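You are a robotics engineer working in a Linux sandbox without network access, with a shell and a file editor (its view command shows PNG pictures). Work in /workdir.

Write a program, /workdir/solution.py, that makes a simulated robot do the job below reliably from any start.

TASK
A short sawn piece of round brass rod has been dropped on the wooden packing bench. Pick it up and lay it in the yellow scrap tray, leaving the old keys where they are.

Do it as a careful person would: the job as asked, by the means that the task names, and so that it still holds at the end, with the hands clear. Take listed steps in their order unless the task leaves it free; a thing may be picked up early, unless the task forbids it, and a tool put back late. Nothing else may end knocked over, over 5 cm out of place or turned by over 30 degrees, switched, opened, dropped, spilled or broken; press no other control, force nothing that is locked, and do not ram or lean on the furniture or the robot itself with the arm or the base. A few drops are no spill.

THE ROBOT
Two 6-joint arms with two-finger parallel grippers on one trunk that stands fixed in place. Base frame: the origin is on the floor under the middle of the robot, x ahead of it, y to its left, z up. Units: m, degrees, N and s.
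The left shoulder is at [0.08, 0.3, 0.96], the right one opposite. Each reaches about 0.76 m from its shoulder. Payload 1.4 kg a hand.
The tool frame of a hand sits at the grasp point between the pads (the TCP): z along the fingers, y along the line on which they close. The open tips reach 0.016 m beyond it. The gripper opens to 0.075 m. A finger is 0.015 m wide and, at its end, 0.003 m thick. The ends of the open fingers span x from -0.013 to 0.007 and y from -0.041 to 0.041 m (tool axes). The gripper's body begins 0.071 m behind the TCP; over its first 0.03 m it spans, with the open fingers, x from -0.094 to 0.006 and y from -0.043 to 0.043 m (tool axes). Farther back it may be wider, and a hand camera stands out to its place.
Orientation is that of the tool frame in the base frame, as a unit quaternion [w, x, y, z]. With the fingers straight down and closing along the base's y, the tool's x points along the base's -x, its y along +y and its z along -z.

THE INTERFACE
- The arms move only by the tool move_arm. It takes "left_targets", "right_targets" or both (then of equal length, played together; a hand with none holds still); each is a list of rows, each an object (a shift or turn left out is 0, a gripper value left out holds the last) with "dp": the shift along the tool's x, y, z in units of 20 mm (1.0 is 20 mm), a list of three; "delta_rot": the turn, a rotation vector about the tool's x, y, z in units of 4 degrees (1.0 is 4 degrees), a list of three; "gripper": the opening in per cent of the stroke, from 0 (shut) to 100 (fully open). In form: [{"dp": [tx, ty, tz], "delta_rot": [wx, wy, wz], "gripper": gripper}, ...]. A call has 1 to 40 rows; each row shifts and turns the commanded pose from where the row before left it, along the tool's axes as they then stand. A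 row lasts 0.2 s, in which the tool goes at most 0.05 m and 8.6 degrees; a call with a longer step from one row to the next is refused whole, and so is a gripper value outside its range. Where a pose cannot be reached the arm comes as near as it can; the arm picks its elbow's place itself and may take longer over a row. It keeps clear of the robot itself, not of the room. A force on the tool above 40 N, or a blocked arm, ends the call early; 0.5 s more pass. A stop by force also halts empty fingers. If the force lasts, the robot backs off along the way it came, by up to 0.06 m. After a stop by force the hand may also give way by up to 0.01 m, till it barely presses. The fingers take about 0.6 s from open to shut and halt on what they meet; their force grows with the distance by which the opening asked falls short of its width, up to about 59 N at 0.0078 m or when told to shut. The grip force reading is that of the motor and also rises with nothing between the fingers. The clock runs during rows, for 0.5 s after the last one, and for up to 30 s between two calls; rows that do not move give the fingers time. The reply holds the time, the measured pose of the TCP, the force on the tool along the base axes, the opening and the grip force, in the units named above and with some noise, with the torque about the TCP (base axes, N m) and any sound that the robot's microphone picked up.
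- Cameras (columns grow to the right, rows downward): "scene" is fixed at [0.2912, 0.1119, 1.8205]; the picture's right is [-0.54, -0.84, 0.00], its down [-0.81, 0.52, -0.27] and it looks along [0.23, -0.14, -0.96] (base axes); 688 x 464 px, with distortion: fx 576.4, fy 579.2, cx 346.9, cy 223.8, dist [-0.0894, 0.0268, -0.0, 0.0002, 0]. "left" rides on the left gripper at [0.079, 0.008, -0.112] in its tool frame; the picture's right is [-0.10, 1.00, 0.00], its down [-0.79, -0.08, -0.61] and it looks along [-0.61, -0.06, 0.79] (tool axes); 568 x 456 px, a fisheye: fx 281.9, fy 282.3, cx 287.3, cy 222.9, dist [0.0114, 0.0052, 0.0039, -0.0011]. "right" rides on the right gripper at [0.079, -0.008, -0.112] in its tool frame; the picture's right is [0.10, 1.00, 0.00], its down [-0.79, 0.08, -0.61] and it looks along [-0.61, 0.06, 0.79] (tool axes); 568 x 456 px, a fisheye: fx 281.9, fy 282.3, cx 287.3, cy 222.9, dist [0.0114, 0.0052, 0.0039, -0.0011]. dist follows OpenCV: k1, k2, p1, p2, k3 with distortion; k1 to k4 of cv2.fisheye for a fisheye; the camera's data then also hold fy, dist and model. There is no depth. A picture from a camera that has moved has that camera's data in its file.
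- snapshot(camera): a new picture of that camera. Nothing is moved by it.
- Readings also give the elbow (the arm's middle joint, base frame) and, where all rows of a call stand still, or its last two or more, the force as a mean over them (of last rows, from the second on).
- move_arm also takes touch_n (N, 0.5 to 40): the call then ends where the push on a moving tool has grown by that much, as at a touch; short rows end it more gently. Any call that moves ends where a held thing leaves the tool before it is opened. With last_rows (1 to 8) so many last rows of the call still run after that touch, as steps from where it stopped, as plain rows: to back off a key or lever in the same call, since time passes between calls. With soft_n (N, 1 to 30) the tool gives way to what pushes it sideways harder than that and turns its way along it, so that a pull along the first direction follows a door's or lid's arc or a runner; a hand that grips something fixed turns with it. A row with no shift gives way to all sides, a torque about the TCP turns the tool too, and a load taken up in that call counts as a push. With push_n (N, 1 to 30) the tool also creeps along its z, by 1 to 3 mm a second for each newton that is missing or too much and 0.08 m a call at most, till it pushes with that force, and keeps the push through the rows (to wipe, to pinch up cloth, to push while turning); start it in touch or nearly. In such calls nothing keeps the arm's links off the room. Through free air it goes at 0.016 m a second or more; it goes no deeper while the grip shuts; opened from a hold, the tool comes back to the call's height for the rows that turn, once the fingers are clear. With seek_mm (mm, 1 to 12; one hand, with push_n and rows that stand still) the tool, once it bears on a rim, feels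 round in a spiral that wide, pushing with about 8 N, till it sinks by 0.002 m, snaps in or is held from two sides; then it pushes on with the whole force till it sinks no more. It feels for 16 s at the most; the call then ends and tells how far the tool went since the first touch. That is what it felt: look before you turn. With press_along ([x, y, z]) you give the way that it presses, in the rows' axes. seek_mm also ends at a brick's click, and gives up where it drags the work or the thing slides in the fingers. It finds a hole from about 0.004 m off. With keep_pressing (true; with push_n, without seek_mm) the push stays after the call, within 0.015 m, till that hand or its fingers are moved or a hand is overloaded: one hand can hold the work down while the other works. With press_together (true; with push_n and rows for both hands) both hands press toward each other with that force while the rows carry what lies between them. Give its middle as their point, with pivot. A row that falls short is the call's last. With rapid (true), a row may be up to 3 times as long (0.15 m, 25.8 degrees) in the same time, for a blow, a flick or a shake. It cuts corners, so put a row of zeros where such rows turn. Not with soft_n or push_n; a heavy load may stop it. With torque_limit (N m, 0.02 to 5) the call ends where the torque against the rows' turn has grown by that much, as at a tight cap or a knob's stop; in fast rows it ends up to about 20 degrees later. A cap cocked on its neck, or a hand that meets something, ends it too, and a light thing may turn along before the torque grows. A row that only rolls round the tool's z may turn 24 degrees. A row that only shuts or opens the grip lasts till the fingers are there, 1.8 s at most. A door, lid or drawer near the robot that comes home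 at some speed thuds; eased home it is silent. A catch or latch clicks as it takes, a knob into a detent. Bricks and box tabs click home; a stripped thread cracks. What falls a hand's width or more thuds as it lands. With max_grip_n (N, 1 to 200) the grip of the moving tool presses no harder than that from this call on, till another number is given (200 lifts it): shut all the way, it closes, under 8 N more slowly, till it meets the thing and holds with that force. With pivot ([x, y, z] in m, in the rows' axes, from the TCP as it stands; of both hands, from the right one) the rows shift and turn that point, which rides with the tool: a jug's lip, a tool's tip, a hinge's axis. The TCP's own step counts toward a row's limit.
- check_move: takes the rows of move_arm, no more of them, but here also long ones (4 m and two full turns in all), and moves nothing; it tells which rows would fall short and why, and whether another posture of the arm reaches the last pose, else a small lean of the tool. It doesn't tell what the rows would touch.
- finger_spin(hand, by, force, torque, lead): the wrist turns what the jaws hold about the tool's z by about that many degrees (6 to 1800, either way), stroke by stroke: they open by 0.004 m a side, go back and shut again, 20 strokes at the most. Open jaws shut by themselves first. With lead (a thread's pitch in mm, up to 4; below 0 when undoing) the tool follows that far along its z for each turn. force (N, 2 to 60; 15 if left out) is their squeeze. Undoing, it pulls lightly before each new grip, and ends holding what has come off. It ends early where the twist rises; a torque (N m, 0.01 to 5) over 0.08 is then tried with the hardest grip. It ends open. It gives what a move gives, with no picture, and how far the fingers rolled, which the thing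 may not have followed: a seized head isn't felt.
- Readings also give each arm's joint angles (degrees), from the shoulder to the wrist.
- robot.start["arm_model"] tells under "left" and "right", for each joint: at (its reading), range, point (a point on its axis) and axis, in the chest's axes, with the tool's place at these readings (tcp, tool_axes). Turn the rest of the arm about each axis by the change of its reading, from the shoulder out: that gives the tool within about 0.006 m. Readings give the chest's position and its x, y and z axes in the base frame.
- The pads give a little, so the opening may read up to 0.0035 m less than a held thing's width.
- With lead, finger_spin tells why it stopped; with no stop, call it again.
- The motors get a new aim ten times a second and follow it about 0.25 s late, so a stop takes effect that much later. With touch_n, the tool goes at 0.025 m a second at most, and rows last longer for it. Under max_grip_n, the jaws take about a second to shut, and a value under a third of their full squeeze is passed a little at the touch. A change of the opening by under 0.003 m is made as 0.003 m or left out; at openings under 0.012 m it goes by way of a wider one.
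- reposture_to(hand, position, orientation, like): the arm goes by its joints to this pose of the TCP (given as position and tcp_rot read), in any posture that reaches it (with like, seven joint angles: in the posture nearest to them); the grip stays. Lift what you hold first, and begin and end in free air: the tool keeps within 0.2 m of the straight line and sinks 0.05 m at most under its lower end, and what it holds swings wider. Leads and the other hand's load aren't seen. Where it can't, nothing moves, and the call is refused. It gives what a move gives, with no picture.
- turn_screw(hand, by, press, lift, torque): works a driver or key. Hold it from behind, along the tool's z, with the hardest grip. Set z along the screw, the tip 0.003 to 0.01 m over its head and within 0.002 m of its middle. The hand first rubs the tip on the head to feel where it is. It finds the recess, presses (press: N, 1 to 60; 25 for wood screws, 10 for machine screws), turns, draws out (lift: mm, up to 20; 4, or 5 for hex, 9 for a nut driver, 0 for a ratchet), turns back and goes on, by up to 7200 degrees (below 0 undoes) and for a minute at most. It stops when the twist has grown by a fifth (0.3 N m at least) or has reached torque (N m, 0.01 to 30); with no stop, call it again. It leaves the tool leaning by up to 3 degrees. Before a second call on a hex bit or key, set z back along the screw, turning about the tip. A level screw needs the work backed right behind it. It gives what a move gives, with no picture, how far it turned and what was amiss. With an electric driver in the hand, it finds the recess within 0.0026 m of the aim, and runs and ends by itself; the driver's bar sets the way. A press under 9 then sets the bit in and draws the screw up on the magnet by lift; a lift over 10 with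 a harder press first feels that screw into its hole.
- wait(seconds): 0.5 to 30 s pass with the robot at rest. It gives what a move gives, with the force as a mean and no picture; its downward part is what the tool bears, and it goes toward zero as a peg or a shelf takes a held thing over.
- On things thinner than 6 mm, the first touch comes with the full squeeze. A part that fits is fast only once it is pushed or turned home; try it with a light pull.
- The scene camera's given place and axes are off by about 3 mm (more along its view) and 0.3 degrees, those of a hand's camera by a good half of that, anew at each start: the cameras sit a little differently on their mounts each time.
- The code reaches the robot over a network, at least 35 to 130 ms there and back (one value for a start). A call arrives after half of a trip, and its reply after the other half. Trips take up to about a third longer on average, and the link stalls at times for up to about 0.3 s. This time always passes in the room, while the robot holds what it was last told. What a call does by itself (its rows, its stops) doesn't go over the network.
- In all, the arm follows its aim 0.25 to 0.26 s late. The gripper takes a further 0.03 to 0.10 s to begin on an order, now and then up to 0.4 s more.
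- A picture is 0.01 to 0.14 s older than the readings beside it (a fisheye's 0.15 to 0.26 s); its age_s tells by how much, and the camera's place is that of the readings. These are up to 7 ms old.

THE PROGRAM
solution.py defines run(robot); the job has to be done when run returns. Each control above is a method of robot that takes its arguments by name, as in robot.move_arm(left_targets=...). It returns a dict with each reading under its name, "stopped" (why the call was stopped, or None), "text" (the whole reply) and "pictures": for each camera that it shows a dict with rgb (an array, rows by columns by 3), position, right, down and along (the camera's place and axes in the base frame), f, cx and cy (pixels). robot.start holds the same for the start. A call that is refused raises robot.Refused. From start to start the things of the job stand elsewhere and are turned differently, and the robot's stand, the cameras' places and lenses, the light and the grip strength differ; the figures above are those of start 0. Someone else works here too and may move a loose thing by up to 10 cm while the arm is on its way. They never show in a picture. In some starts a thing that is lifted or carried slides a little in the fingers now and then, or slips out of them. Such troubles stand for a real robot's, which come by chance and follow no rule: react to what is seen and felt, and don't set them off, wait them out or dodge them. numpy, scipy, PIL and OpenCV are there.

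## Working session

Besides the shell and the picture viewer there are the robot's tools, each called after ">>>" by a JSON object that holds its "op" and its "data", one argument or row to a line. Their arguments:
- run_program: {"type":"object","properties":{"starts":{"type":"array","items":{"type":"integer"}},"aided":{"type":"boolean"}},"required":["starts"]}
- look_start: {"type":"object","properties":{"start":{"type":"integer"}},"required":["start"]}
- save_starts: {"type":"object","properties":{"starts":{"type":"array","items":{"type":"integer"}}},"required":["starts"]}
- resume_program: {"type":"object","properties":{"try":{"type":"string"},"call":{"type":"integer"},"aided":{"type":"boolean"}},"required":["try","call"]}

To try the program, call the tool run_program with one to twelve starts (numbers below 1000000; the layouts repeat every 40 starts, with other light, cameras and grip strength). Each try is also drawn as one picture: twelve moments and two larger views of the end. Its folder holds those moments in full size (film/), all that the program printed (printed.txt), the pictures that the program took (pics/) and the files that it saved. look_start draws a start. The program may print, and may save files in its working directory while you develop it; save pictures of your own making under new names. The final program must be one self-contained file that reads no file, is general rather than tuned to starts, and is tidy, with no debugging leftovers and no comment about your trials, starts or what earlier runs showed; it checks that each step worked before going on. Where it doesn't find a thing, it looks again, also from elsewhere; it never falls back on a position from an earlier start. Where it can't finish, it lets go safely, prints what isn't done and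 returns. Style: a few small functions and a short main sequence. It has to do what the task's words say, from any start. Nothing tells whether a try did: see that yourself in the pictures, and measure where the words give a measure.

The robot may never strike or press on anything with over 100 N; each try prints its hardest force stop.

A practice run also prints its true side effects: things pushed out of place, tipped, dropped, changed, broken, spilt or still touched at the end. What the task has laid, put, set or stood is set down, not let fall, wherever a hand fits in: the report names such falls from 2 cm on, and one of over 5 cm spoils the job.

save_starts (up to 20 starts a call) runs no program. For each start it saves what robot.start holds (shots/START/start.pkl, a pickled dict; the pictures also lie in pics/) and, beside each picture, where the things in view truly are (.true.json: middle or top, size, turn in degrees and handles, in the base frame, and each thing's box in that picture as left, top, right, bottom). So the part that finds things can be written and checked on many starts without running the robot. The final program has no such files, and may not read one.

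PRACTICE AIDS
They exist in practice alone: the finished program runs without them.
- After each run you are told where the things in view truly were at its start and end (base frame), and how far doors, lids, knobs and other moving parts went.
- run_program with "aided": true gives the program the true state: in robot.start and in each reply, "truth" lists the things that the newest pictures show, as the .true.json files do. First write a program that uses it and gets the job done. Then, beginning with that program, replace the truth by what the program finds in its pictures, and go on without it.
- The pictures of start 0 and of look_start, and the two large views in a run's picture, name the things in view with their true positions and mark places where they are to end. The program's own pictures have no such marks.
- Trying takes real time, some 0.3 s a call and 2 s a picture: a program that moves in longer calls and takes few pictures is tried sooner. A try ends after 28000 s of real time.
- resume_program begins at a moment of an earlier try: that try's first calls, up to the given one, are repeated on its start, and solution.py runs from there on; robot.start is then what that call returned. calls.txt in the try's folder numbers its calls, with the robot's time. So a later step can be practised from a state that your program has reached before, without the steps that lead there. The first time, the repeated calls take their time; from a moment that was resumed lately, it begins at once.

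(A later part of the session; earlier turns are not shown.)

>>> {"op": "run_program", "data": {
  "starts": [9,13,27,29,17,39],
  "aided": true
}}

```text
start 9: the program ran to its end; ended at 67 s after 32 calls; force stops 0; side effects: none; picture: runs/010_start9/film.png
truly, at the start (base frame, m): plug follower middle [0.67, 0.088, 0.886], turned 70.0 degrees; brass scrap tray top [0.543, -0.031, 0.883], turned -134.0 degrees; shop rag middle [0.652, -0.451, 0.881], its own corners [[0.5, -0.335, 0.881], [0.533, -0.593, 0.881], [0.794, -0.563, 0.881], [0.762, -0.306, 0.883]], 100% lying open; brass scrap tray middle [0.543, -0.031, 0.895], turned -134.0 degrees; polishing cloth middle [0.6, 0.551, 0.881], its own corners [[0.448, 0.627, 0.881], [0.449, 0.623, 0.883], [0.749, 0.623, 0.883], [0.749, 0.624, 0.881]], 52% lying open; old key middle [0.77, 0.29, 0.881], turned -100.0 degrees; old key middle [0.77, -0.249, 0.881], turned -76.0 degrees; old key middle [0.82, 0.31, 0.881], turned -108.0 degrees; old key middle [0.82, -0.229, 0.881], turned -65.0 degrees
truly, at the end (base frame, m): plug follower middle [0.579, -0.028, 0.889], turned -127.0 degrees; brass scrap tray top [0.536, -0.027, 0.883], turned -134.0 degrees; brass scrap tray middle [0.536, -0.027, 0.895], turned -134.0 degrees; shop rag middle [0.652, -0.451, 0.881], its own corners [[0.5, -0.335, 0.881], [0.533, -0.593, 0.881], [0.794, -0.563, 0.881], [0.762, -0.306, 0.883]], 100% lying open; polishing cloth middle [0.6, 0.551, 0.881], its own corners [[0.448, 0.627, 0.881], [0.449, 0.623, 0.883], [0.749, 0.623, 0.883], [0.749, 0.624, 0.881]], 52% lying open
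031] y-134.0
 62.4 l rise.move              [0.5529, -0.0475, 0.9588] e[1. 3. 1.] F[ 9. -8.  3.] w0.0281  ROD [0.579, -0.028, 0.889] y-127.0 t1 TRAY [0.536, -0.027] y-134.0
 66.6 l park.move              [0.3226, 0.2987, 0.9789] e[ 3. -3. -1.] F[ 6. -1.  2.] w0.0281  ROD [0.579, -0.028, 0.889] y-127.0 t1
      snap 7 scene  ROD [0.579, -0.028, 0.889] y-127.0 t1
   survey Thing(xy=array([ 0.569, -0.048]), heading=60) Thing(xy=array([ 0.542, -0.03 ]), heading=48)
The rod lies in the yellow tray.
.
.
.
.
.
.
.
.
.
.
.
.
.
.
.
.
.
.
.
.
.
.
.
.
.
.
.
.
.
.
.
.
.
.
.
.
.
.
.
.
.
.
.
.
.
.
.
.
.
.
.
.
.
.
.
.
.
.
.
.
.
.
.
.
.
.
.
.
.
.
.
.
.
.
.
.
.
.
.
.
.
.
.
.
.
.
.
.
.
.
.
.
.
.
.
.
.
.
.
.
.
.
.
.
.
.
.
.
.
.
.
.
.
.
.
.
.
.
.
.
.
.
.
.
.
.
.
.
.
.
.
.
.
.
.
.
.
.
.
.
.
.
.
.
.
.
.
.
.
.
.
.
.
.
.
.
.
.
.
.
.
.
.
.
.
.
.
.
.
.
.
.
.
.
.
.
.
.
.
.
.
.
.
.
.
.
.
.
.
.
.
.
.
.
.
.
.
.
.
.
.
.
.
.
.
.
.
.
.
.
.
.
.
.
.
.
.
.
.
.
.
.
.
.
.
.
.
.
.
.
.
.
.
.
.
.
.
.
.
.
.
.
.
.
.
.
.
.
.
.
.
.
.
.
.
.
.
.
.
.
.
.
.
.
.
.
.
.
.
.
.
.
.
.
.
.
.
.
.
.
.
.
.
.
.
.
.
.
.
.
.
.
.
.
.
.
.
.
.
.
.
.
.
.
.
.
.
.
.
.
.
.
.
.
.
.
.
.
.
.
.
.
.
.
.
.
.
.
.
.
.
.
.
.
.
.
.
.
.
.
.
.
.
.
.
.
.
.
.
.
.
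.
.
.
.
.
.
.
.
.
.
.
.
.
.
.
.
.
.
.
.
.
.
.
.
.
.
.
.
.
.
.
.
.
.
.
.
.
.
.
.
.
.
.
.
.
.
.
.
.
.
.
.
.
.
.
.
.
.
.
.
.
.
.
.
.
.
.
.
.
.
.
.
.
.
.
.
.
.
.
.
.
.
.
.
.
.
.
.
.
.
.
.
.
.
.
.
.
.
.
.
.
.
.
.
.
.
.
.
.
.
.
.
.
.
.
.
.
.
.
.
.
.
.
.
.
.
.
.
.
.
.
.
.
.
.
.
.
.
.
.
.
.
.
.
.
.
.
.
.
.
.
.
.
.
.
.
.
.
.
.
.
.
.
.
.
.
.
.
.
.
.
.
.
.
.
.
.
.
.
.
.
.
.
.
.
.
.
.
.
.
.
.
.
.
.
.
.
.
.
.
.
.
.
.
.
.
.
.
.
.
.
.
.
.
.
.
.
.
.
.
.
.
.
.
.
.
.
.
.
.
.
.
.
.
.
.
.
.
.
.
.
.
.
.
.
.
.
.
.
.
.
.
.
.
.
.
.
.
.
.
.
.
.
.
.
.
.
.
.
.
.
.
.
.
.
.
.
.
.
.
.
.
.
.
.
.
.
.
.
.
.
.
.
.
.
.
.
.
.
.
.
.
.
.
.
.
.
.
.
.
.
.
.
.
.
.
.
.
.
.
.
.
.
.
.
.
.
.
.
.
.
.
.
.
.
.
.
.
.
.
.
.
.
.
.
.
.
.
.
.
.
.
.
.
.
.
.
.
.
.
.
.
.
.
.
.
.
.
.
.
.
.
.
.
.
.
.
.
.
.
.
.
.
.
.
.
.
.
.
.
.
.
.
.
.
.
.
.
.
.
.
.
.
.
.
.
.
.
.
.
.
.
.
.
.
.
.
.
.
.
.
.
.
.
.
.
.
.
.
.
.
.
.
.
.
.
.
.
.
.
.
.
.
.
.
.
.
.
.
.
.
.
.
.
.
.
.
.
.
.
.
.
.
.
.
.
.
.
.
.
.
.
.
.
.
.
.
.
.
.
.
.
.
.
.
.
.
.
.
.
.
.
.
.
.
.
.
.
.
.
.
.
.
.
.
.
.
.
.
.
.
.
.
.
.
.
.
.
.
.
.
.
.
.
.
.
.
.
.
.
.
.
.
.
.
.
.
.
.
.
.
.
.
.
.
.
.
.
.
.
.
.
.
.
.
.
.
.
.
.
.
.
.
.
.
.
.
.
.
.
.
.
.
.
.
.
.
.
.
.
.
.
.
.
.
.
.
.
.
.
.
.
.
.
.
.
.
.
.
.
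.
.
.
.
.
.
.
.
.
.
.
.
.
.
.
.
.
.
.
.
.
.
.
.
.
.
.
.
.
.
.
.
.
.
.
.
.
.
.
.
.
.
.
.
.
.
.
.
.

start 13: the program ran to its end; ended at 161 s after 90 calls; force stops 0; side effects: none; picture: runs/010_start13/film.png
truly, at the start (base frame, m): plug follower middle [0.743, 0.163, 0.886], turned -169.0 degrees; brass scrap tray top [0.646, -0.083, 0.883], turned -16.0 degrees; shop rag middle [0.702, -0.401, 0.881], its own corners [[0.55, -0.285, 0.881], [0.583, -0.543, 0.881], [0.844, -0.513, 0.881], [0.812, -0.256, 0.883]], 100% lying open; brass scrap tray middle [0.646, -0.083, 0.895], turned -16.0 degrees; polishing cloth middle [0.65, 0.601, 0.881], its own corners [[0.498, 0.677, 0.881], [0.499, 0.673, 0.883], [0.799, 0.673, 0.883], [0.799, 0.674, 0.881]], 52% lying open; old key middle [0.82, -0.199, 0.881], turned -76.0 degrees
truly, at the end (base frame, m): plug follower middle [0.655, -0.075, 0.889], turned 165.0 degrees; brass scrap tray top [0.644, -0.085, 0.883], turned -17.0 degrees; brass scrap tray middle [0.644, -0.085, 0.895], turned -17.0 degrees; shop rag middle [0.702, -0.401, 0.881], its own corners [[0.55, -0.285, 0.881], [0.583, -0.543, 0.881], [0.844, -0.513, 0.881], [0.812, -0.256, 0.883]], 100% lying open
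84] y-16.0
156.4 r rise.move              [0.6361, -0.0809, 0.9647] e[-2.  0. 11.] F[-2. -0.  2.] w0.0281  ROD [0.655, -0.075, 0.889] y165.0 t1 TRAY [0.644, -0.085] y-17.0
160.6 r park.move              [0.3214, -0.2975, 0.9793] e[ 1.  2. -1.] F[6. 0. 2.] w0.0281  ROD [0.655, -0.075, 0.889] y165.0 t1
      snap 18 scene  ROD [0.655, -0.075, 0.889] y165.0 t1
   survey Thing(xy=array([ 0.6473, -0.0768]), heading=165) Thing(xy=array([ 0.646, -0.092]), heading=162)
The rod lies in the yellow tray.
.
.
.
.
.
.
.
.
.
.
.
.
.
.
.
.
.
.
.
.
.
.
.
.
.
.
.
.
.
.
.
.
.
.
.
.
.
.
.
.
.
.
.
.
.
.
.
.
.
.
.
.
.
.
.
.
.
.
.
.
.
.
.
.
.
.
.
.
.
.
.
.
.
.
.
.
.
.
.
.
.
.
.
.
.
.
.
.
.
.
.
.
.
.
.
.
.
.
.
.
.
.
.
.
.
.
.
.
.
.
.
.
.
.
.
.
.
.
.
.
.
.
.
.
.
.
.
.
.
.
.
.
.
.
.
.
.
.
.
.
.
.
.
.
.
.
.
.
.
.
.
.
.
.
.
.
.
.
.
.
.
.
.
.
.
.
.
.
.
.
.
.
.
.
.
.
.
.
.
.
.
.
.
.
.
.
.
.
.
.
.
.
.
.
.
.
.
.
.
.
.
.
.
.
.
.
.
.
.
.
.
.
.
.
.
.
.
.
.
.
.
.
.
.
.
.
.
.
.
.
.
.
.
.
.
.
.
.
.
.
.
.
.
.
.
.
.
.
.
.
.
.
.
.
.
.
.
.
.
.
.
.
.
.
.
.
.
.
.
.
.
.
.
.
.
.
.
.
.
.
.
.
.
.
.
.
.
.
.
.
.
.
.
.
.
.
.
.
.
.
.
.
.
.
.
.
.
.
.
.
.
.
.
.
.
.
.
.
.
.
.
.
.
.
.
.
.
.
.
.
.
.
.
.
.
.
.
.
.
.
.
.
.
.
.
.
.
.
.
.
.
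.
.
.
.
.
.
.
.
.
.
.
.
.
.
.
.
.
.
.
.
.
.
.
.
.
.
.
.
.
.
.
.
.
.
.
.
.
.
.
.
.
.
.
.
.
.
.
.
.
.
.
.
.
.
.
.
.
.
.
.
.
.
.
.
.
.
.
.
.
.
.
.
.
.
.
.
.
.
.
.
.
.
.
.
.
.
.
.
.
.
.
.
.
.
.
.
.
.
.
.
.
.
.
.
.
.
.
.
.
.
.
.
.
.
.
.
.
.
.
.
.
.
.
.
.
.
.
.
.
.
.
.
.
.
.
.
.
.
.
.
.
.
.
.
.
.
.
.
.
.
.
.
.
.
.
.
.
.
.
.
.
.
.
.
.
.
.
.
.
.
.
.
.
.
.
.
.
.
.
.
.
.
.
.
.
.
.
.
.
.
.
.
.
.
.
.
.
.
.
.
.
.
.
.
.
.
.
.
.
.
.
.
.
.
.
.
.
.
.
.
.
.
.
.
.
.
.
.
.
.
.
.
.
.
.
.
.
.
.
.
.
.
.
.
.
.
.
.
.
.
.
.
.
.
.
.
.
.
.
.
.
.
.
.
.
.
.
.
.
.
.
.
.
.
.
.
.
.
.
.
.
.
.
.
.
.
.
.
.
.
.
.
.
.
.
.
.
.
.
.
.
.
.
.
.
.
.
.
.
.
.
.
.
.
.
.
.
.
.
.
.
.
.
.
.
.
.
.
.
.
.
.
.
.
.
.
.
.
.
.
.
.
.
.
.
.
.
.
.
.
.
.
.
.
.
.
.
.
.
.
.
.
.
.
.
.
.
.
.
.
.
.
.
.
.
.
.
.
.
.
.
.
.
.
.
.
.
.
.
.
.
.
.
.
.
.
.
.
.
.
.
.
.
.
.
.
.
.
.
.
.
.
.
.
.
.
.
.
.
.
.
.
.
.
.
.
.
.
.
.
.
.
.
.
.
.
.
.
.
.
.
.
.
.
.
.
.
.
.
.
.
.
.
.
.
.
.
.
.
.
.
.
.
.
.
.
.
.
.
.
.
.
.
.
.
.
.
.
.
.
.
.
.
.
.
.
.
.
.
.
.
.
.
.
.
.
.
.
.
.
.
.
.
.
.
.
.
.
.
.
.
.
.
.
.
.
.
.
.
.
.
.
.
.
.
.
.
.
.
.
.
.
.
.
.
.
.
.
.
.
.
.
.
.
.
.
.
.
.
.
.
.
.
.
.
.
.
.
.
.
.
.
.
.
.
.
.
.
.
.
.
.
.
.
.
.
.
.
.
.
.
.
.
.
.
.
.
.
.
.
.
.
.
.
.
.
.
.
.
.
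.
.
.
.
.
.
.
.
.
.
.
.
.
.
.
.
.
.
.
.
.
.
.
.
.
.
.
.
.
.
.
.
.
.
.
.
.
.
.
.
.
.
.
.
.
.
.
.
.

start 27: the program ran to its end; ended at 66 s after 30 calls; force stops 0; side effects: none; picture: runs/010_start27/film.png
truly, at the start (base frame, m): plug follower middle [0.669, -0.015, 0.886], turned -136.0 degrees; brass scrap tray top [0.546, -0.133, 0.883], turned 92.0 degrees; brass scrap tray middle [0.546, -0.133, 0.895], turned 92.0 degrees; polishing cloth middle [0.6, 0.501, 0.881], its own corners [[0.448, 0.577, 0.881], [0.449, 0.573, 0.883], [0.749, 0.573, 0.883], [0.749, 0.574, 0.881]], 52% lying open; shop rag middle [0.652, -0.501, 0.881], its own corners [[0.5, -0.385, 0.881], [0.533, -0.643, 0.881], [0.794, -0.613, 0.881], [0.762, -0.356, 0.883]], 100% lying open; old key middle [0.77, -0.299, 0.881], turned -76.0 degrees; old key middle [0.82, -0.279, 0.881], turned -65.0 degrees
truly, at the end (base frame, m): plug follower middle [0.568, -0.113, 0.889], turned 86.0 degrees; brass scrap tray top [0.541, -0.132, 0.883], turned 92.0 degrees; brass scrap tray middle [0.541, -0.132, 0.895], turned 92.0 degrees; polishing cloth middle [0.6, 0.501, 0.881], its own corners [[0.448, 0.577, 0.881], [0.449, 0.573, 0.883], [0.749, 0.573, 0.883], [0.749, 0.574, 0.881]], 52% lying open; shop rag middle [0.652, -0.501, 0.881], its own corners [[0.5, -0.385, 0.881], [0.533, -0.643, 0.881], [0.794, -0.613, 0.881], [0.762, -0.356, 0.883]], 100% lying open
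.545, -0.134] y92.0
 60.4 l rise.move              [0.5472, -0.1122, 0.9589] e[-0.  4.  0.] F[ 4. -2.  2.] w0.0281  ROD [0.568, -0.113, 0.889] y86.0 t0 TRAY [0.541, -0.132] y92.0
 66.0 l park.move              [0.3204, 0.3019, 0.9781] e[ 0.  1. -2.] F[5. 0. 2.] w0.0281  ROD [0.568, -0.113, 0.889] y86.0 t0
      snap 7 scene  ROD [0.568, -0.113, 0.889] y86.0 t0
   survey Thing(xy=array([ 0.5443, -0.196 ]), heading=5) Thing(xy=array([ 0.544, -0.132]), heading=93)
The rod lies in the yellow tray.
.
.
.
.
.
.
.
.
.
.
.
.
.
.
.
.
.
.
.
.
.
.
.
.
.
.
.
.
.
.
.
.
.
.
.
.
.
.
.
.
.
.
.
.
.
.
.
.
.
.
.
.
.
.
.
.
.
.
.
.
.
.
.
.
.
.
.
.
.
.
.
.
.
.
.
.
.
.
.
.
.
.
.
.
.
.
.
.
.
.
.
.
.
.
.
.
.
.
.
.
.
.
.
.
.
.
.
.
.
.
.
.
.
.
.
.
.
.
.
.
.
.
.
.
.
.
.
.
.
.
.
.
.
.
.
.
.
.
.
.
.
.
.
.
.
.
.
.
.
.
.
.
.
.
.
.
.
.
.
.
.
.
.
.
.
.
.
.
.
.
.
.
.
.
.
.
.
.
.
.
.
.
.
.
.
.
.
.
.
.
.
.
.
.
.
.
.
.
.
.
.
.
.
.
.
.
.
.
.
.
.
.
.
.
.
.
.
.
.
.
.
.
.
.
.
.
.
.
.
.
.
.
.
.
.
.
.
.
.
.
.
.
.
.
.
.
.
.
.
.
.
.
.
.
.
.
.
.
.
.
.
.
.
.
.
.
.
.
.
.
.
.
.
.
.
.
.
.
.
.
.
.
.
.
.
.
.
.
.
.
.
.
.
.
.
.
.
.
.
.
.
.
.
.
.
.
.
.
.
.
.
.
.
.
.
.
.
.
.
.
.
.
.
.
.
.
.
.
.
.
.
.
.
.
.
.
.
.
.
.
.
.
.
.
.
.
.
.
.
.
.
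.
.
.
.
.
.
.
.
.
.
.
.
.
.
.
.
.
.
.
.
.
.
.
.
.
.
.
.
.
.
.
.
.
.
.
.
.
.
.
.
.
.
.
.
.
.
.
.
.
.
.
.
.
.
.
.
.
.
.
.
.
.
.
.
.
.
.
.
.
.
.
.
.
.
.
.
.
.
.
.
.
.
.
.
.
.
.
.
.
.
.
.
.
.
.
.
.
.
.
.
.
.
.
.
.
.
.
.
.
.
.
.
.
.
.
.
.
.
.
.
.
.
.
.
.
.
.
.
.
.
.
.
.
.
.
.
.
.
.
.
.
.
.
.
.
.
.
.
.
.
.
.
.
.
.
.
.
.
.
.
.
.
.
.
.
.
.
.
.
.
.
.
.
.
.
.
.
.
.
.
.
.
.
.
.
.
.
.
.
.
.
.
.
.
.
.
.
.
.
.
.
.
.
.
.
.
.
.
.
.
.
.
.
.
.
.
.
.
.
.
.
.
.
.
.
.
.
.
.
.
.
.
.
.
.
.
.
.
.
.
.
.
.
.
.
.
.
.
.
.
.
.
.
.
.
.
.
.
.
.
.
.
.
.
.
.
.
.
.
.
.
.
.
.
.
.
.
.
.
.
.
.
.
.
.
.
.
.
.
.
.
.
.
.
.
.
.
.
.
.
.
.
.
.
.
.
.
.
.
.
.
.
.
.
.
.
.
.
.
.
.
.
.
.
.
.
.
.
.
.
.
.
.
.
.
.
.
.
.
.
.
.
.
.
.
.
.
.
.
.
.
.
.
.
.
.
.
.
.
.
.
.
.
.
.
.
.
.
.
.
.
.
.
.
.
.
.
.
.
.
.
.
.
.
.
.
.
.
.
.
.
.
.
.
.
.
.
.
.
.
.
.
.
.
.
.
.
.
.
.
.
.
.
.
.
.
.
.
.
.
.
.
.
.
.
.
.
.
.
.
.
.
.
.
.
.
.
.
.
.
.
.
.
.
.
.
.
.
.
.
.
.
.
.
.
.
.
.
.
.
.
.
.
.
.
.
.
.
.
.
.
.
.
.
.
.
.
.
.
.
.
.
.
.
.
.
.
.
.
.
.
.
.
.
.
.
.
.
.
.
.
.
.
.
.
.
.
.
.
.
.
.
.
.
.
.
.
.
.
.
.
.
.
.
.
.
.
.
.
.
.
.
.
.
.
.
.
.
.
.
.
.
.
.
.
.
.
.
.
.
.
.
.
.
.
.
.
.
.
.
.
.
.
.
.
.
.
.
.
.
.
.
.
.
.
.
.
.
.
.
.
.
.
.
.
.
.
.
.
.
.
.
.
.
.
.
.
.
.
.
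.
.
.
.
.
.
.
.
.
.
.
.
.
.
.
.
.
.
.
.
.
.
.
.
.
.
.
.
.
.
.
.
.
.
.
.
.
.
.
.
.
.
.
.
.
.
.
.
.

start 29: the program ran to its end; ended at 67 s after 33 calls; force stops 0; side effects: none; picture: runs/010_start29/film.png
truly, at the start (base frame, m): plug follower middle [0.69, 0.045, 0.886], turned 32.0 degrees; brass scrap tray top [0.589, -0.117, 0.883], turned -162.0 degrees; brass scrap tray middle [0.589, -0.117, 0.895], turned -162.0 degrees; polishing cloth middle [0.65, 0.501, 0.881], its own corners [[0.498, 0.577, 0.881], [0.499, 0.573, 0.883], [0.799, 0.573, 0.883], [0.799, 0.574, 0.881]], 52% lying open; shop rag middle [0.702, -0.501, 0.881], its own corners [[0.55, -0.385, 0.881], [0.583, -0.643, 0.881], [0.844, -0.613, 0.881], [0.812, -0.356, 0.883]], 100% lying open; old key middle [0.777, 0.281, 0.881], turned -100.0 degrees; old key middle [0.82, -0.299, 0.881], turned -76.0 degrees; old key middle [0.827, 0.301, 0.881], turned -108.0 degrees
truly, at the end (base frame, m): plug follower middle [0.589, -0.118, 0.889], turned 15.0 degrees; brass scrap tray top [0.589, -0.118, 0.883], turned -161.0 degrees; brass scrap tray middle [0.589, -0.118, 0.895], turned -161.0 degrees; polishing cloth middle [0.65, 0.501, 0.881], its own corners [[0.498, 0.577, 0.881], [0.499, 0.573, 0.883], [0.799, 0.573, 0.883], [0.799, 0.574, 0.881]], 52% lying open; shop rag middle [0.702, -0.501, 0.881], its own corners [[0.55, -0.385, 0.881], [0.583, -0.643, 0.881], [0.844, -0.613, 0.881], [0.812, -0.356, 0.883]], 100% lying open
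 -0.118, 0.889] y15.0 t0 TRAY [0.589, -0.118] y-161.0
 63.1 r rise.move              [0.5764, -0.122, 0.9498] e[-0.  0. -4.] F[4. 3. 1.] w0.0282  ROD [0.589, -0.118, 0.889] y15.0 t0
 66.7 r park.move              [0.3209, -0.2993, 0.98] e[1. 0. 0.] F[1. 1. 1.] w0.0282  ROD [0.589, -0.118, 0.889] y15.0 t0
      snap 7 scene  ROD [0.589, -0.118, 0.889] y15.0 t0
   survey Thing(xy=array([ 0.6147, -0.1581]), heading=20) Thing(xy=array([ 0.596, -0.118]), heading=18)
The rod lies in the yellow tray.
.
.
.
.
.
.
.
.
.
.
.
.
.
.
.
.
.
.
.
.
.
.
.
.
.
.
.
.
.
.
.
.
.
.
.
.
.
.
.
.
.
.
.
.
.
.
.
.
.
.
.
.
.
.
.
.
.
.
.
.
.
.
.
.
.
.
.
.
.
.
.
.
.
.
.
.
.
.
.
.
.
.
.
.
.
.
.
.
.
.
.
.
.
.
.
.
.
.
.
.
.
.
.
.
.
.
.
.
.
.
.
.
.
.
.
.
.
.
.
.
.
.
.
.
.
.
.
.
.
.
.
.
.
.
.
.
.
.
.
.
.
.
.
.
.
.
.
.
.
.
.
.
.
.
.
.
.
.
.
.
.
.
.
.
.
.
.
.
.
.
.
.
.
.
.
.
.
.
.
.
.
.
.
.
.
.
.
.
.
.
.
.
.
.
.
.
.
.
.
.
.
.
.
.
.
.
.
.
.
.
.
.
.
.
.
.
.
.
.
.
.
.
.
.
.
.
.
.
.
.
.
.
.
.
.
.
.
.
.
.
.
.
.
.
.
.
.
.
.
.
.
.
.
.
.
.
.
.
.
.
.
.
.
.
.
.
.
.
.
.
.
.
.
.
.
.
.
.
.
.
.
.
.
.
.
.
.
.
.
.
.
.
.
.
.
.
.
.
.
.
.
.
.
.
.
.
.
.
.
.
.
.
.
.
.
.
.
.
.
.
.
.
.
.
.
.
.
.
.
.
.
.
.
.
.
.
.
.
.
.
.
.
.
.
.
.
.
.
.
.
.
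.
.
.
.
.
.
.
.
.
.
.
.
.
.
.
.
.
.
.
.
.
.
.
.
.
.
.
.
.
.
.
.
.
.
.
.
.
.
.
.
.
.
.
.
.
.
.
.
.
.
.
.
.
.
.
.
.
.
.
.
.
.
.
.
.
.
.
.
.
.
.
.
.
.
.
.
.
.
.
.
.
.
.
.
.
.
.
.
.
.
.
.
.
.
.
.
.
.
.
.
.
.
.
.
.
.
.
.
.
.
.
.
.
.
.
.
.
.
.
.
.
.
.
.
.
.
.
.
.
.
.
.
.
.
.
.
.
.
.
.
.
.
.
.
.
.
.
.
.
.
.
.
.
.
.
.
.
.
.
.
.
.
.
.
.
.
.
.
.
.
.
.
.
.
.
.
.
.
.
.
.
.
.
.
.
.
.
.
.
.
.
.
.
.
.
.
.
.
.
.
.
.
.
.
.
.
.
.
.
.
.
.
.
.
.
.
.
.
.
.
.
.
.
.
.
.
.
.
.
.
.
.
.
.
.
.
.
.
.
.
.
.
.
.
.
.
.
.
.
.
.
.
.
.
.
.
.
.
.
.
.
.
.
.
.
.
.
.
.
.
.
.
.
.
.
.
.
.
.
.
.
.
.
.
.
.
.
.
.
.
.
.
.
.
.
.
.
.
.
.
.
.
.
.
.
.
.
.
.
.
.
.
.
.
.
.
.
.
.
.
.
.
.
.
.
.
.
.
.
.
.
.
.
.
.
.
.
.
.
.
.
.
.
.
.
.
.
.
.
.
.
.
.
.
.
.
.
.
.
.
.
.
.
.
.
.
.
.
.
.
.
.
.
.
.
.
.
.
.
.
.
.
.
.
.
.
.
.
.
.
.
.
.
.
.
.
.
.
.
.
.
.
.
.
.
.
.
.
.
.
.
.
.
.
.
.
.
.
.
.
.
.
.
.
.
.
.
.
.
.
.
.
.
.
.
.
.
.
.
.
.
.
.
.
.
.
.
.
.
.
.
.
.
.
.
.
.
.
.
.
.
.
.
.
.
.
.
.
.
.
.
.
.
.
.
.
.
.
.
.
.
.
.
.
.
.
.
.
.
.
.
.
.
.
.
.
.
.
.
.
.
.
.
.
.
.
.
.
.
.
.
.
.
.
.
.
.
.
.
.
.
.
.
.
.
.
.
.
.
.
.
.
.
.
.
.
.
.
.
.
.
.
.
.
.
.
.
.
.
.
.
.
.
.
.
.
.
.
.
.
.
.
.
.
.
.
.
.
.
.
.
.
.
.
.
.
.
.
.
.
.
.
.
.
.
.
.
.
.
.
.
.
.
.
.
.
.
.
.
.
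.
.
.
.
.
.
.
.
.
.
.
.
.
.
.
.
.
.
.
.
.
.
.
.
.
.
.
.
.
.
.
.
.
.
.
.
.
.
.
.
.
.
.
.
.
.
.
.
.

start 17: the program ran to its end; ended at 43 s after 26 calls; force stops 0; side effects: none; picture: runs/010_start17/film.png
truly, at the start (base frame, m): plug follower middle [0.693, 0.179, 0.886], turned 101.0 degrees; brass scrap tray top [0.578, -0.006, 0.883], turned -38.0 degrees; shop rag middle [0.652, -0.451, 0.881], its own corners [[0.5, -0.335, 0.881], [0.533, -0.593, 0.881], [0.794, -0.563, 0.881], [0.762, -0.306, 0.883]], 100% lying open; polishing cloth middle [0.6, 0.551, 0.881], its own corners [[0.448, 0.627, 0.881], [0.449, 0.623, 0.883], [0.749, 0.623, 0.883], [0.749, 0.624, 0.881]], 52% lying open; old key middle [0.738, 0.331, 0.881], turned -100.0 degrees; brass scrap tray middle [0.578, -0.006, 0.895], turned -38.0 degrees; old key middle [0.77, -0.249, 0.881], turned -76.0 degrees; old key middle [0.788, 0.351, 0.881], turned -108.0 degrees; old key middle [0.82, -0.229, 0.881], turned -65.0 degrees
truly, at the end (base frame, m): plug follower middle [0.596, -0.009, 0.889], turned 144.0 degrees; brass scrap tray top [0.572, -0.007, 0.883], turned -38.0 degrees; shop rag middle [0.652, -0.451, 0.881], its own corners [[0.5, -0.335, 0.881], [0.533, -0.593, 0.881], [0.794, -0.563, 0.881], [0.762, -0.306, 0.883]], 100% lying open; polishing cloth middle [0.6, 0.551, 0.881], its own corners [[0.448, 0.627, 0.881], [0.449, 0.623, 0.883], [0.749, 0.623, 0.883], [0.749, 0.624, 0.881]], 52% lying open; brass scrap tray middle [0.572, -0.007, 0.895], turned -38.0 degrees; old key middle [0.738, 0.331, 0.881], turned -100.0 degrees
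, -0.01] y-38.0
 39.2 l rise.move              [0.5693, 0.0082, 0.9492] e[-3.  2. -9.] F[ 7. -3.  2.] w0.0281  ROD [0.596, -0.009, 0.889] y144.0 t0 TRAY [0.572, -0.007] y-38.0
 43.2 l park.move              [0.323, 0.2997, 0.978] e[ 3. -1. -2.] F[4. 0. 2.] w0.0281  ROD [0.596, -0.009, 0.889] y144.0 t0
      snap 4 scene  ROD [0.596, -0.009, 0.889] y144.0 t0
   survey Thing(xy=array([ 0.5932, -0.0017]), heading=145) Thing(xy=array([ 0.574, -0.002]), heading=141)
The rod lies in the yellow tray.
.
.
.
.
.
.
.
.
.
.
.
.
.
.
.
.
.
.
.
.
.
.
.
.
.
.
.
.
.
.
.
.
.
.
.
.
.
.
.
.
.
.
.
.
.
.
.
.
.
.
.
.
.
.
.
.
.
.
.
.
.
.
.
.
.
.
.
.
.
.
.
.
.
.
.
.
.
.
.
.
.
.
.
.
.
.
.
.
.
.
.
.
.
.
.
.
.
.
.
.
.
.
.
.
.
.
.
.
.
.
.
.
.
.
.
.
.
.
.
.
.
.
.
.
.
.
.
.
.
.
.
.
.
.
.
.
.
.
.
.
.
.
.
.
.
.
.
.
.
.
.
.
.
.
.
.
.
.
.
.
.
.
.
.
.
.
.
.
.
.
.
.
.
.
.
.
.
.
.
.
.
.
.
.
.
.
.
.
.
.
.
.
.
.
.
.
.
.
.
.
.
.
.
.
.
.
.
.
.
.
.
.
.
.
.
.
.
.
.
.
.
.
.
.
.
.
.
.
.
.
.
.
.
.
.
.
.
.
.
.
.
.
.
.
.
.
.
.
.
.
.
.
.
.
.
.
.
.
.
.
.
.
.
.
.
.
.
.
.
.
.
.
.
.
.
.
.
.
.
.
.
.
.
.
.
.
.
.
.
.
.
.
.
.
.
.
.
.
.
.
.
.
.
.
.
.
.
.
.
.
.
.
.
.
.
.
.
.
.
.
.
.
.
.
.
.
.
.
.
.
.
.
.
.
.
.
.
.
.
.
.
.
.
.
.
.
.
.
.
.
.
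.
.
.
.
.
.
.
.
.
.
.
.
.
.
.
.
.
.
.
.
.
.
.
.
.
.
.
.
.
.
.
.
.
.
.
.
.
.
.
.
.
.
.
.
.
.
.
.
.
.
.
.
.
.
.
.
.
.
.
.
.
.
.
.
.
.
.
.
.
.
.
.
.
.
.
.
.
.
.
.
.
.
.
.
.
.
.
.
.
.
.
.
.
.
.
.
.
.
.
.
.
.
.
.
.
.
.
.
.
.
.
.
.
.
.
.
.
.
.
.
.
.
.
.
.
.
.
.
.
.
.
.
.
.
.
.
.
.
.
.
.
.
.
.
.
.
.
.
.
.
.
.
.
.
.
.
.
.
.
.
.
.
.
.
.
.
.
.
.
.
.
.
.
.
.
.
.
.
.
.
.
.
.
.
.
.
.
.
.
.
.
.
.
.
.
.
.
.
.
.
.
.
.
.
.
.
.
.
.
.
.
.
.
.
.
.
.
.
.
.
.
.
.
.
.
.
.
.
.
.
.
.
.
.
.
.
.
.
.
.
.
.
.
.
.
.
.
.
.
.
.
.
.
.
.
.
.
.
.
.
.
.
.
.
.
.
.
.
.
.
.
.
.
.
.
.
.
.
.
.
.
.
.
.
.
.
.
.
.
.
.
.
.
.
.
.
.
.
.
.
.
.
.
.
.
.
.
.
.
.
.
.
.
.
.
.
.
.
.
.
.
.
.
.
.
.
.
.
.
.
.
.
.
.
.
.
.
.
.
.
.
.
.
.
.
.
.
.
.
.
.
.
.
.
.
.
.
.
.
.
.
.
.
.
.
.
.
.
.
.
.
.
.
.
.
.
.
.
.
.
.
.
.
.
.
.
.
.
.
.
.
.
.
.
.
.
.
.
.
.
.
.
.
.
.
.
.
.
.
.
.
.
.
.
.
.
.
.
.
.
.
.
.
.
.
.
.
.
.
.
.
.
.
.
.
.
.
.
.
.
.
.
.
.
.
.
.
.
.
.
.
.
.
.
.
.
.
.
.
.
.
.
.
.
.
.
.
.
.
.
.
.
.
.
.
.
.
.
.
.
.
.
.
.
.
.
.
.
.
.
.
.
.
.
.
.
.
.
.
.
.
.
.
.
.
.
.
.
.
.
.
.
.
.
.
.
.
.
.
.
.
.
.
.
.
.
.
.
.
.
.
.
.
.
.
.
.
.
.
.
.
.
.
.
.
.
.
.
.
.
.
.
.
.
.
.
.
.
.
.
.
.
.
.
.
.
.
.
.
.
.
.
.
.
.
.
.
.
.
.
.
.
.
.
.
.
.
.
.
.
.
.
.
.
.
.
.
.
.
.
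.
.
.
.
.
.
.
.
.
.
.
.
.
.
.
.
.
.
.
.
.
.
.
.
.
.
.
.
.
.
.
.
.
.
.
.
.
.
.
.
.
.
.
.
.
.
.
.
.

start 39: the program ran to its end; ended at 103 s after 57 calls; force stops 0; side effects: none; picture: runs/010_start39/film.png
truly, at the start (base frame, m): plug follower middle [0.665, 0.056, 0.886], turned 50.0 degrees; brass scrap tray top [0.571, -0.096, 0.883], turned 55.0 degrees; brass scrap tray middle [0.571, -0.096, 0.895], turned 55.0 degrees; polishing cloth middle [0.6, 0.501, 0.881], its own corners [[0.448, 0.577, 0.881], [0.449, 0.573, 0.883], [0.749, 0.573, 0.883], [0.749, 0.574, 0.881]], 52% lying open; old key middle [0.702, 0.281, 0.881], turned -100.0 degrees; shop rag middle [0.652, -0.501, 0.881], its own corners [[0.5, -0.385, 0.881], [0.533, -0.643, 0.881], [0.794, -0.613, 0.881], [0.762, -0.356, 0.883]], 100% lying open; old key middle [0.752, 0.301, 0.881], turned -108.0 degrees; old key middle [0.77, -0.299, 0.881], turned -76.0 degrees; old key middle [0.82, -0.279, 0.881], turned -65.0 degrees
truly, at the end (base frame, m): plug follower middle [0.574, -0.093, 0.889], turned 44.0 degrees; brass scrap tray top [0.571, -0.096, 0.883], turned 55.0 degrees; brass scrap tray middle [0.571, -0.096, 0.895], turned 55.0 degrees; polishing cloth middle [0.6, 0.501, 0.881], its own corners [[0.448, 0.577, 0.881], [0.449, 0.573, 0.883], [0.749, 0.573, 0.883], [0.749, 0.574, 0.881]], 52% lying open; old key middle [0.702, 0.281, 0.881], turned -100.0 degrees; shop rag middle [0.652, -0.501, 0.881], its own corners [[0.5, -0.385, 0.881], [0.533, -0.643, 0.881], [0.794, -0.613, 0.881], [0.762, -0.356, 0.883]], 100% lying open; old key middle [0.752, 0.301, 0.881], turned -108.0 degrees
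w0.0281  ROD [0.574, -0.093, 0.889] y44.0 t0
 99.5 r rise.move              [0.5616, -0.1016, 0.945] e[-2.  1. -6.] F[12.  4.  3.] w0.0281  ROD [0.574, -0.093, 0.889] y44.0 t0
103.1 r park.move              [0.3199, -0.2984, 0.9793] e[-0.  1. -1.] F[1. 1. 2.] w0.0281  ROD [0.574, -0.093, 0.889] y44.0 t0
      snap 11 scene  ROD [0.574, -0.093, 0.889] y44.0 t0
   survey Thing(xy=array([ 0.5642, -0.0903]), heading=40) Thing(xy=array([ 0.568, -0.098]), heading=54)
The rod lies in the yellow tray.
.
.
.
.
.
.
.
.
.
.
.
.
.
.
.
.
.
.
.
.
.
.
.
.
.
.
.
.
.
.
.
.
.
.
.
.
.
.
.
.
.
.
.
.
.
.
.
.
.
.
.
.
.
.
.
.
.
.
.
.
.
.
.
.
.
.
.
.
.
.
.
.
.
.
.
.
.
.
.
.
.
.
.
.
.
.
.
.
.
.
.
.
.
.
.
.
.
.
.
.
.
.
.
.
.
.
.
.
.
.
.
.
.
.
.
.
.
.
.
.
.
.
.
.
.
.
.
.
.
.
.
.
.
.
.
.
.
.
.
.
.
.
.
.
.
.
.
.
.
.
.
.
.
.
.
.
.
.
.
.
.
.
.
.
.
.
.
.
.
.
.
.
.
.
.
.
.
.
.
.
.
.
.
.
.
.
.
.
.
.
.
.
.
.
.
.
.
.
.
.
.
.
.
.
.
.
.
.
.
.
.
.
.
.
.
.
.
.
.
.
.
.
.
.
.
.
.
.
.
.
.
.
.
.
.
.
.
.
.
.
.
.
.
.
.
.
.
.
.
.
.
.
.
.
.
.
.
.
.
.
.
.
.
.
.
.
.
.
.
.
.
.
.
.
.
.
.
.
.
.
.
.
.
.
.
.
.
.
.
.
.
.
.
.
.
.
.
.
.
.
.
.
.
.
.
.
.
.
.
.
.
.
.
.
.
.
.
.
.
.
.
.
.
.
.
.
.
.
.
.
.
.
.
.
.
.
.
.
.
.
.
.
.
.
.
.
.
.
.
.
.
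.
.
.
.
.
.
.
.
.
.
.
.
.
.
.
.
.
.
.
.
.
.
.
.
.
.
.
.
.
.
.
.
.
.
.
.
.
.
.
.
.
.
.
.
.
.
.
.
.
.
.
.
.
.
.
.
.
.
.
.
.
.
.
.
.
.
.
.
.
.
.
.
.
.
.
.
.
.
.
.
.
.
.
.
.
.
.
.
.
.
.
.
.
.
.
.
.
.
.
.
.
.
.
.
.
.
.
.
.
.
.
.
.
.
.
.
.
.
.
.
.
.
.
.
.
.
.
.
.
.
.
.
.
.
.
.
.
.
.
.
.
.
.
.
.
.
.
.
.
.
.
.
.
.
.
.
.
.
.
.
.
.
.
.
.
.
.
.
.
.
.
.
.
.
.
.
.
.
.
.
.
.
.
.
.
.
.
.
.
.
.
.
.
.
.
.
.
.
.
.
.
.
.
.
.
.
.
.
.
.
.
.
.
.
.
.
.
.
.
.
.
.
.
.
.
.
.
.
.
.
.
.
.
.
.
.
.
.
.
.
.
.
.
.
.
.
.
.
.
.
.
.
.
.
.
.
.
.
.
.
.
.
.
.
.
.
.
.
.
.
.
.
.
.
.
.
.
.
.
.
.
.
.
.
.
.
.
.
.
.
.
.
.
.
.
.
.
.
.
.
.
.
.
.
.
.
.
.
.
.
.
.
.
.
.
.
.
.
.
.
.
.
.
.
.
.
.
.
.
.
.
.
.
.
.
.
.
.
.
.
.
.
.
.
.
.
.
.
.
.
.
.
.
.
.
.
.
.
.
.
.
.
.
.
.
.
.
.
.
.
.
.
.
.
.
.
.
.
.
.
.
.
.
.
.
.
.
.
.
.
.
.
.
.
.
.
.
.
.
.
.
.
.
.
.
.
.
.
.
.
.
.
.
.
.
.
.
.
.
.
.
.
.
.
.
.
.
.
.
.
.
.
.
.
.
.
.
.
.
.
.
.
.
.
.
.
.
.
.
.
.
.
.
.
.
.
.
.
.
.
.
.
.
.
.
.
.
.
.
.
.
.
.
.
.
.
.
.
.
.
.
.
.
.
.
.
.
.
.
.
.
.
.
.
.
.
.
.
.
.
.
.
.
.
.
.
.
.
.
.
.
.
.
.
.
.
.
.
.
.
.
.
.
.
.
.
.
.
.
.
.
.
.
.
.
.
.
.
.
.
.
.
.
.
.
.
.
.
.
.
.
.
.
.
.
.
.
.
.
.
.
.
.
.
.
.
.
.
.
.
.
.
.
.
.
.
.
.
.
.
.
.
.
.
.
.
.
.
.
.
.
.
.
.
.
.
.
.
.
.
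.
.
.
.
.
.
.
.
.
.
.
.
.
.
.
.
.
.
.
.
.
.
.
.
.
.
.
.
.
.
.
.
.
.
.
.
.
.
.
.
.
.
.
.
.
.
.
.
.
```

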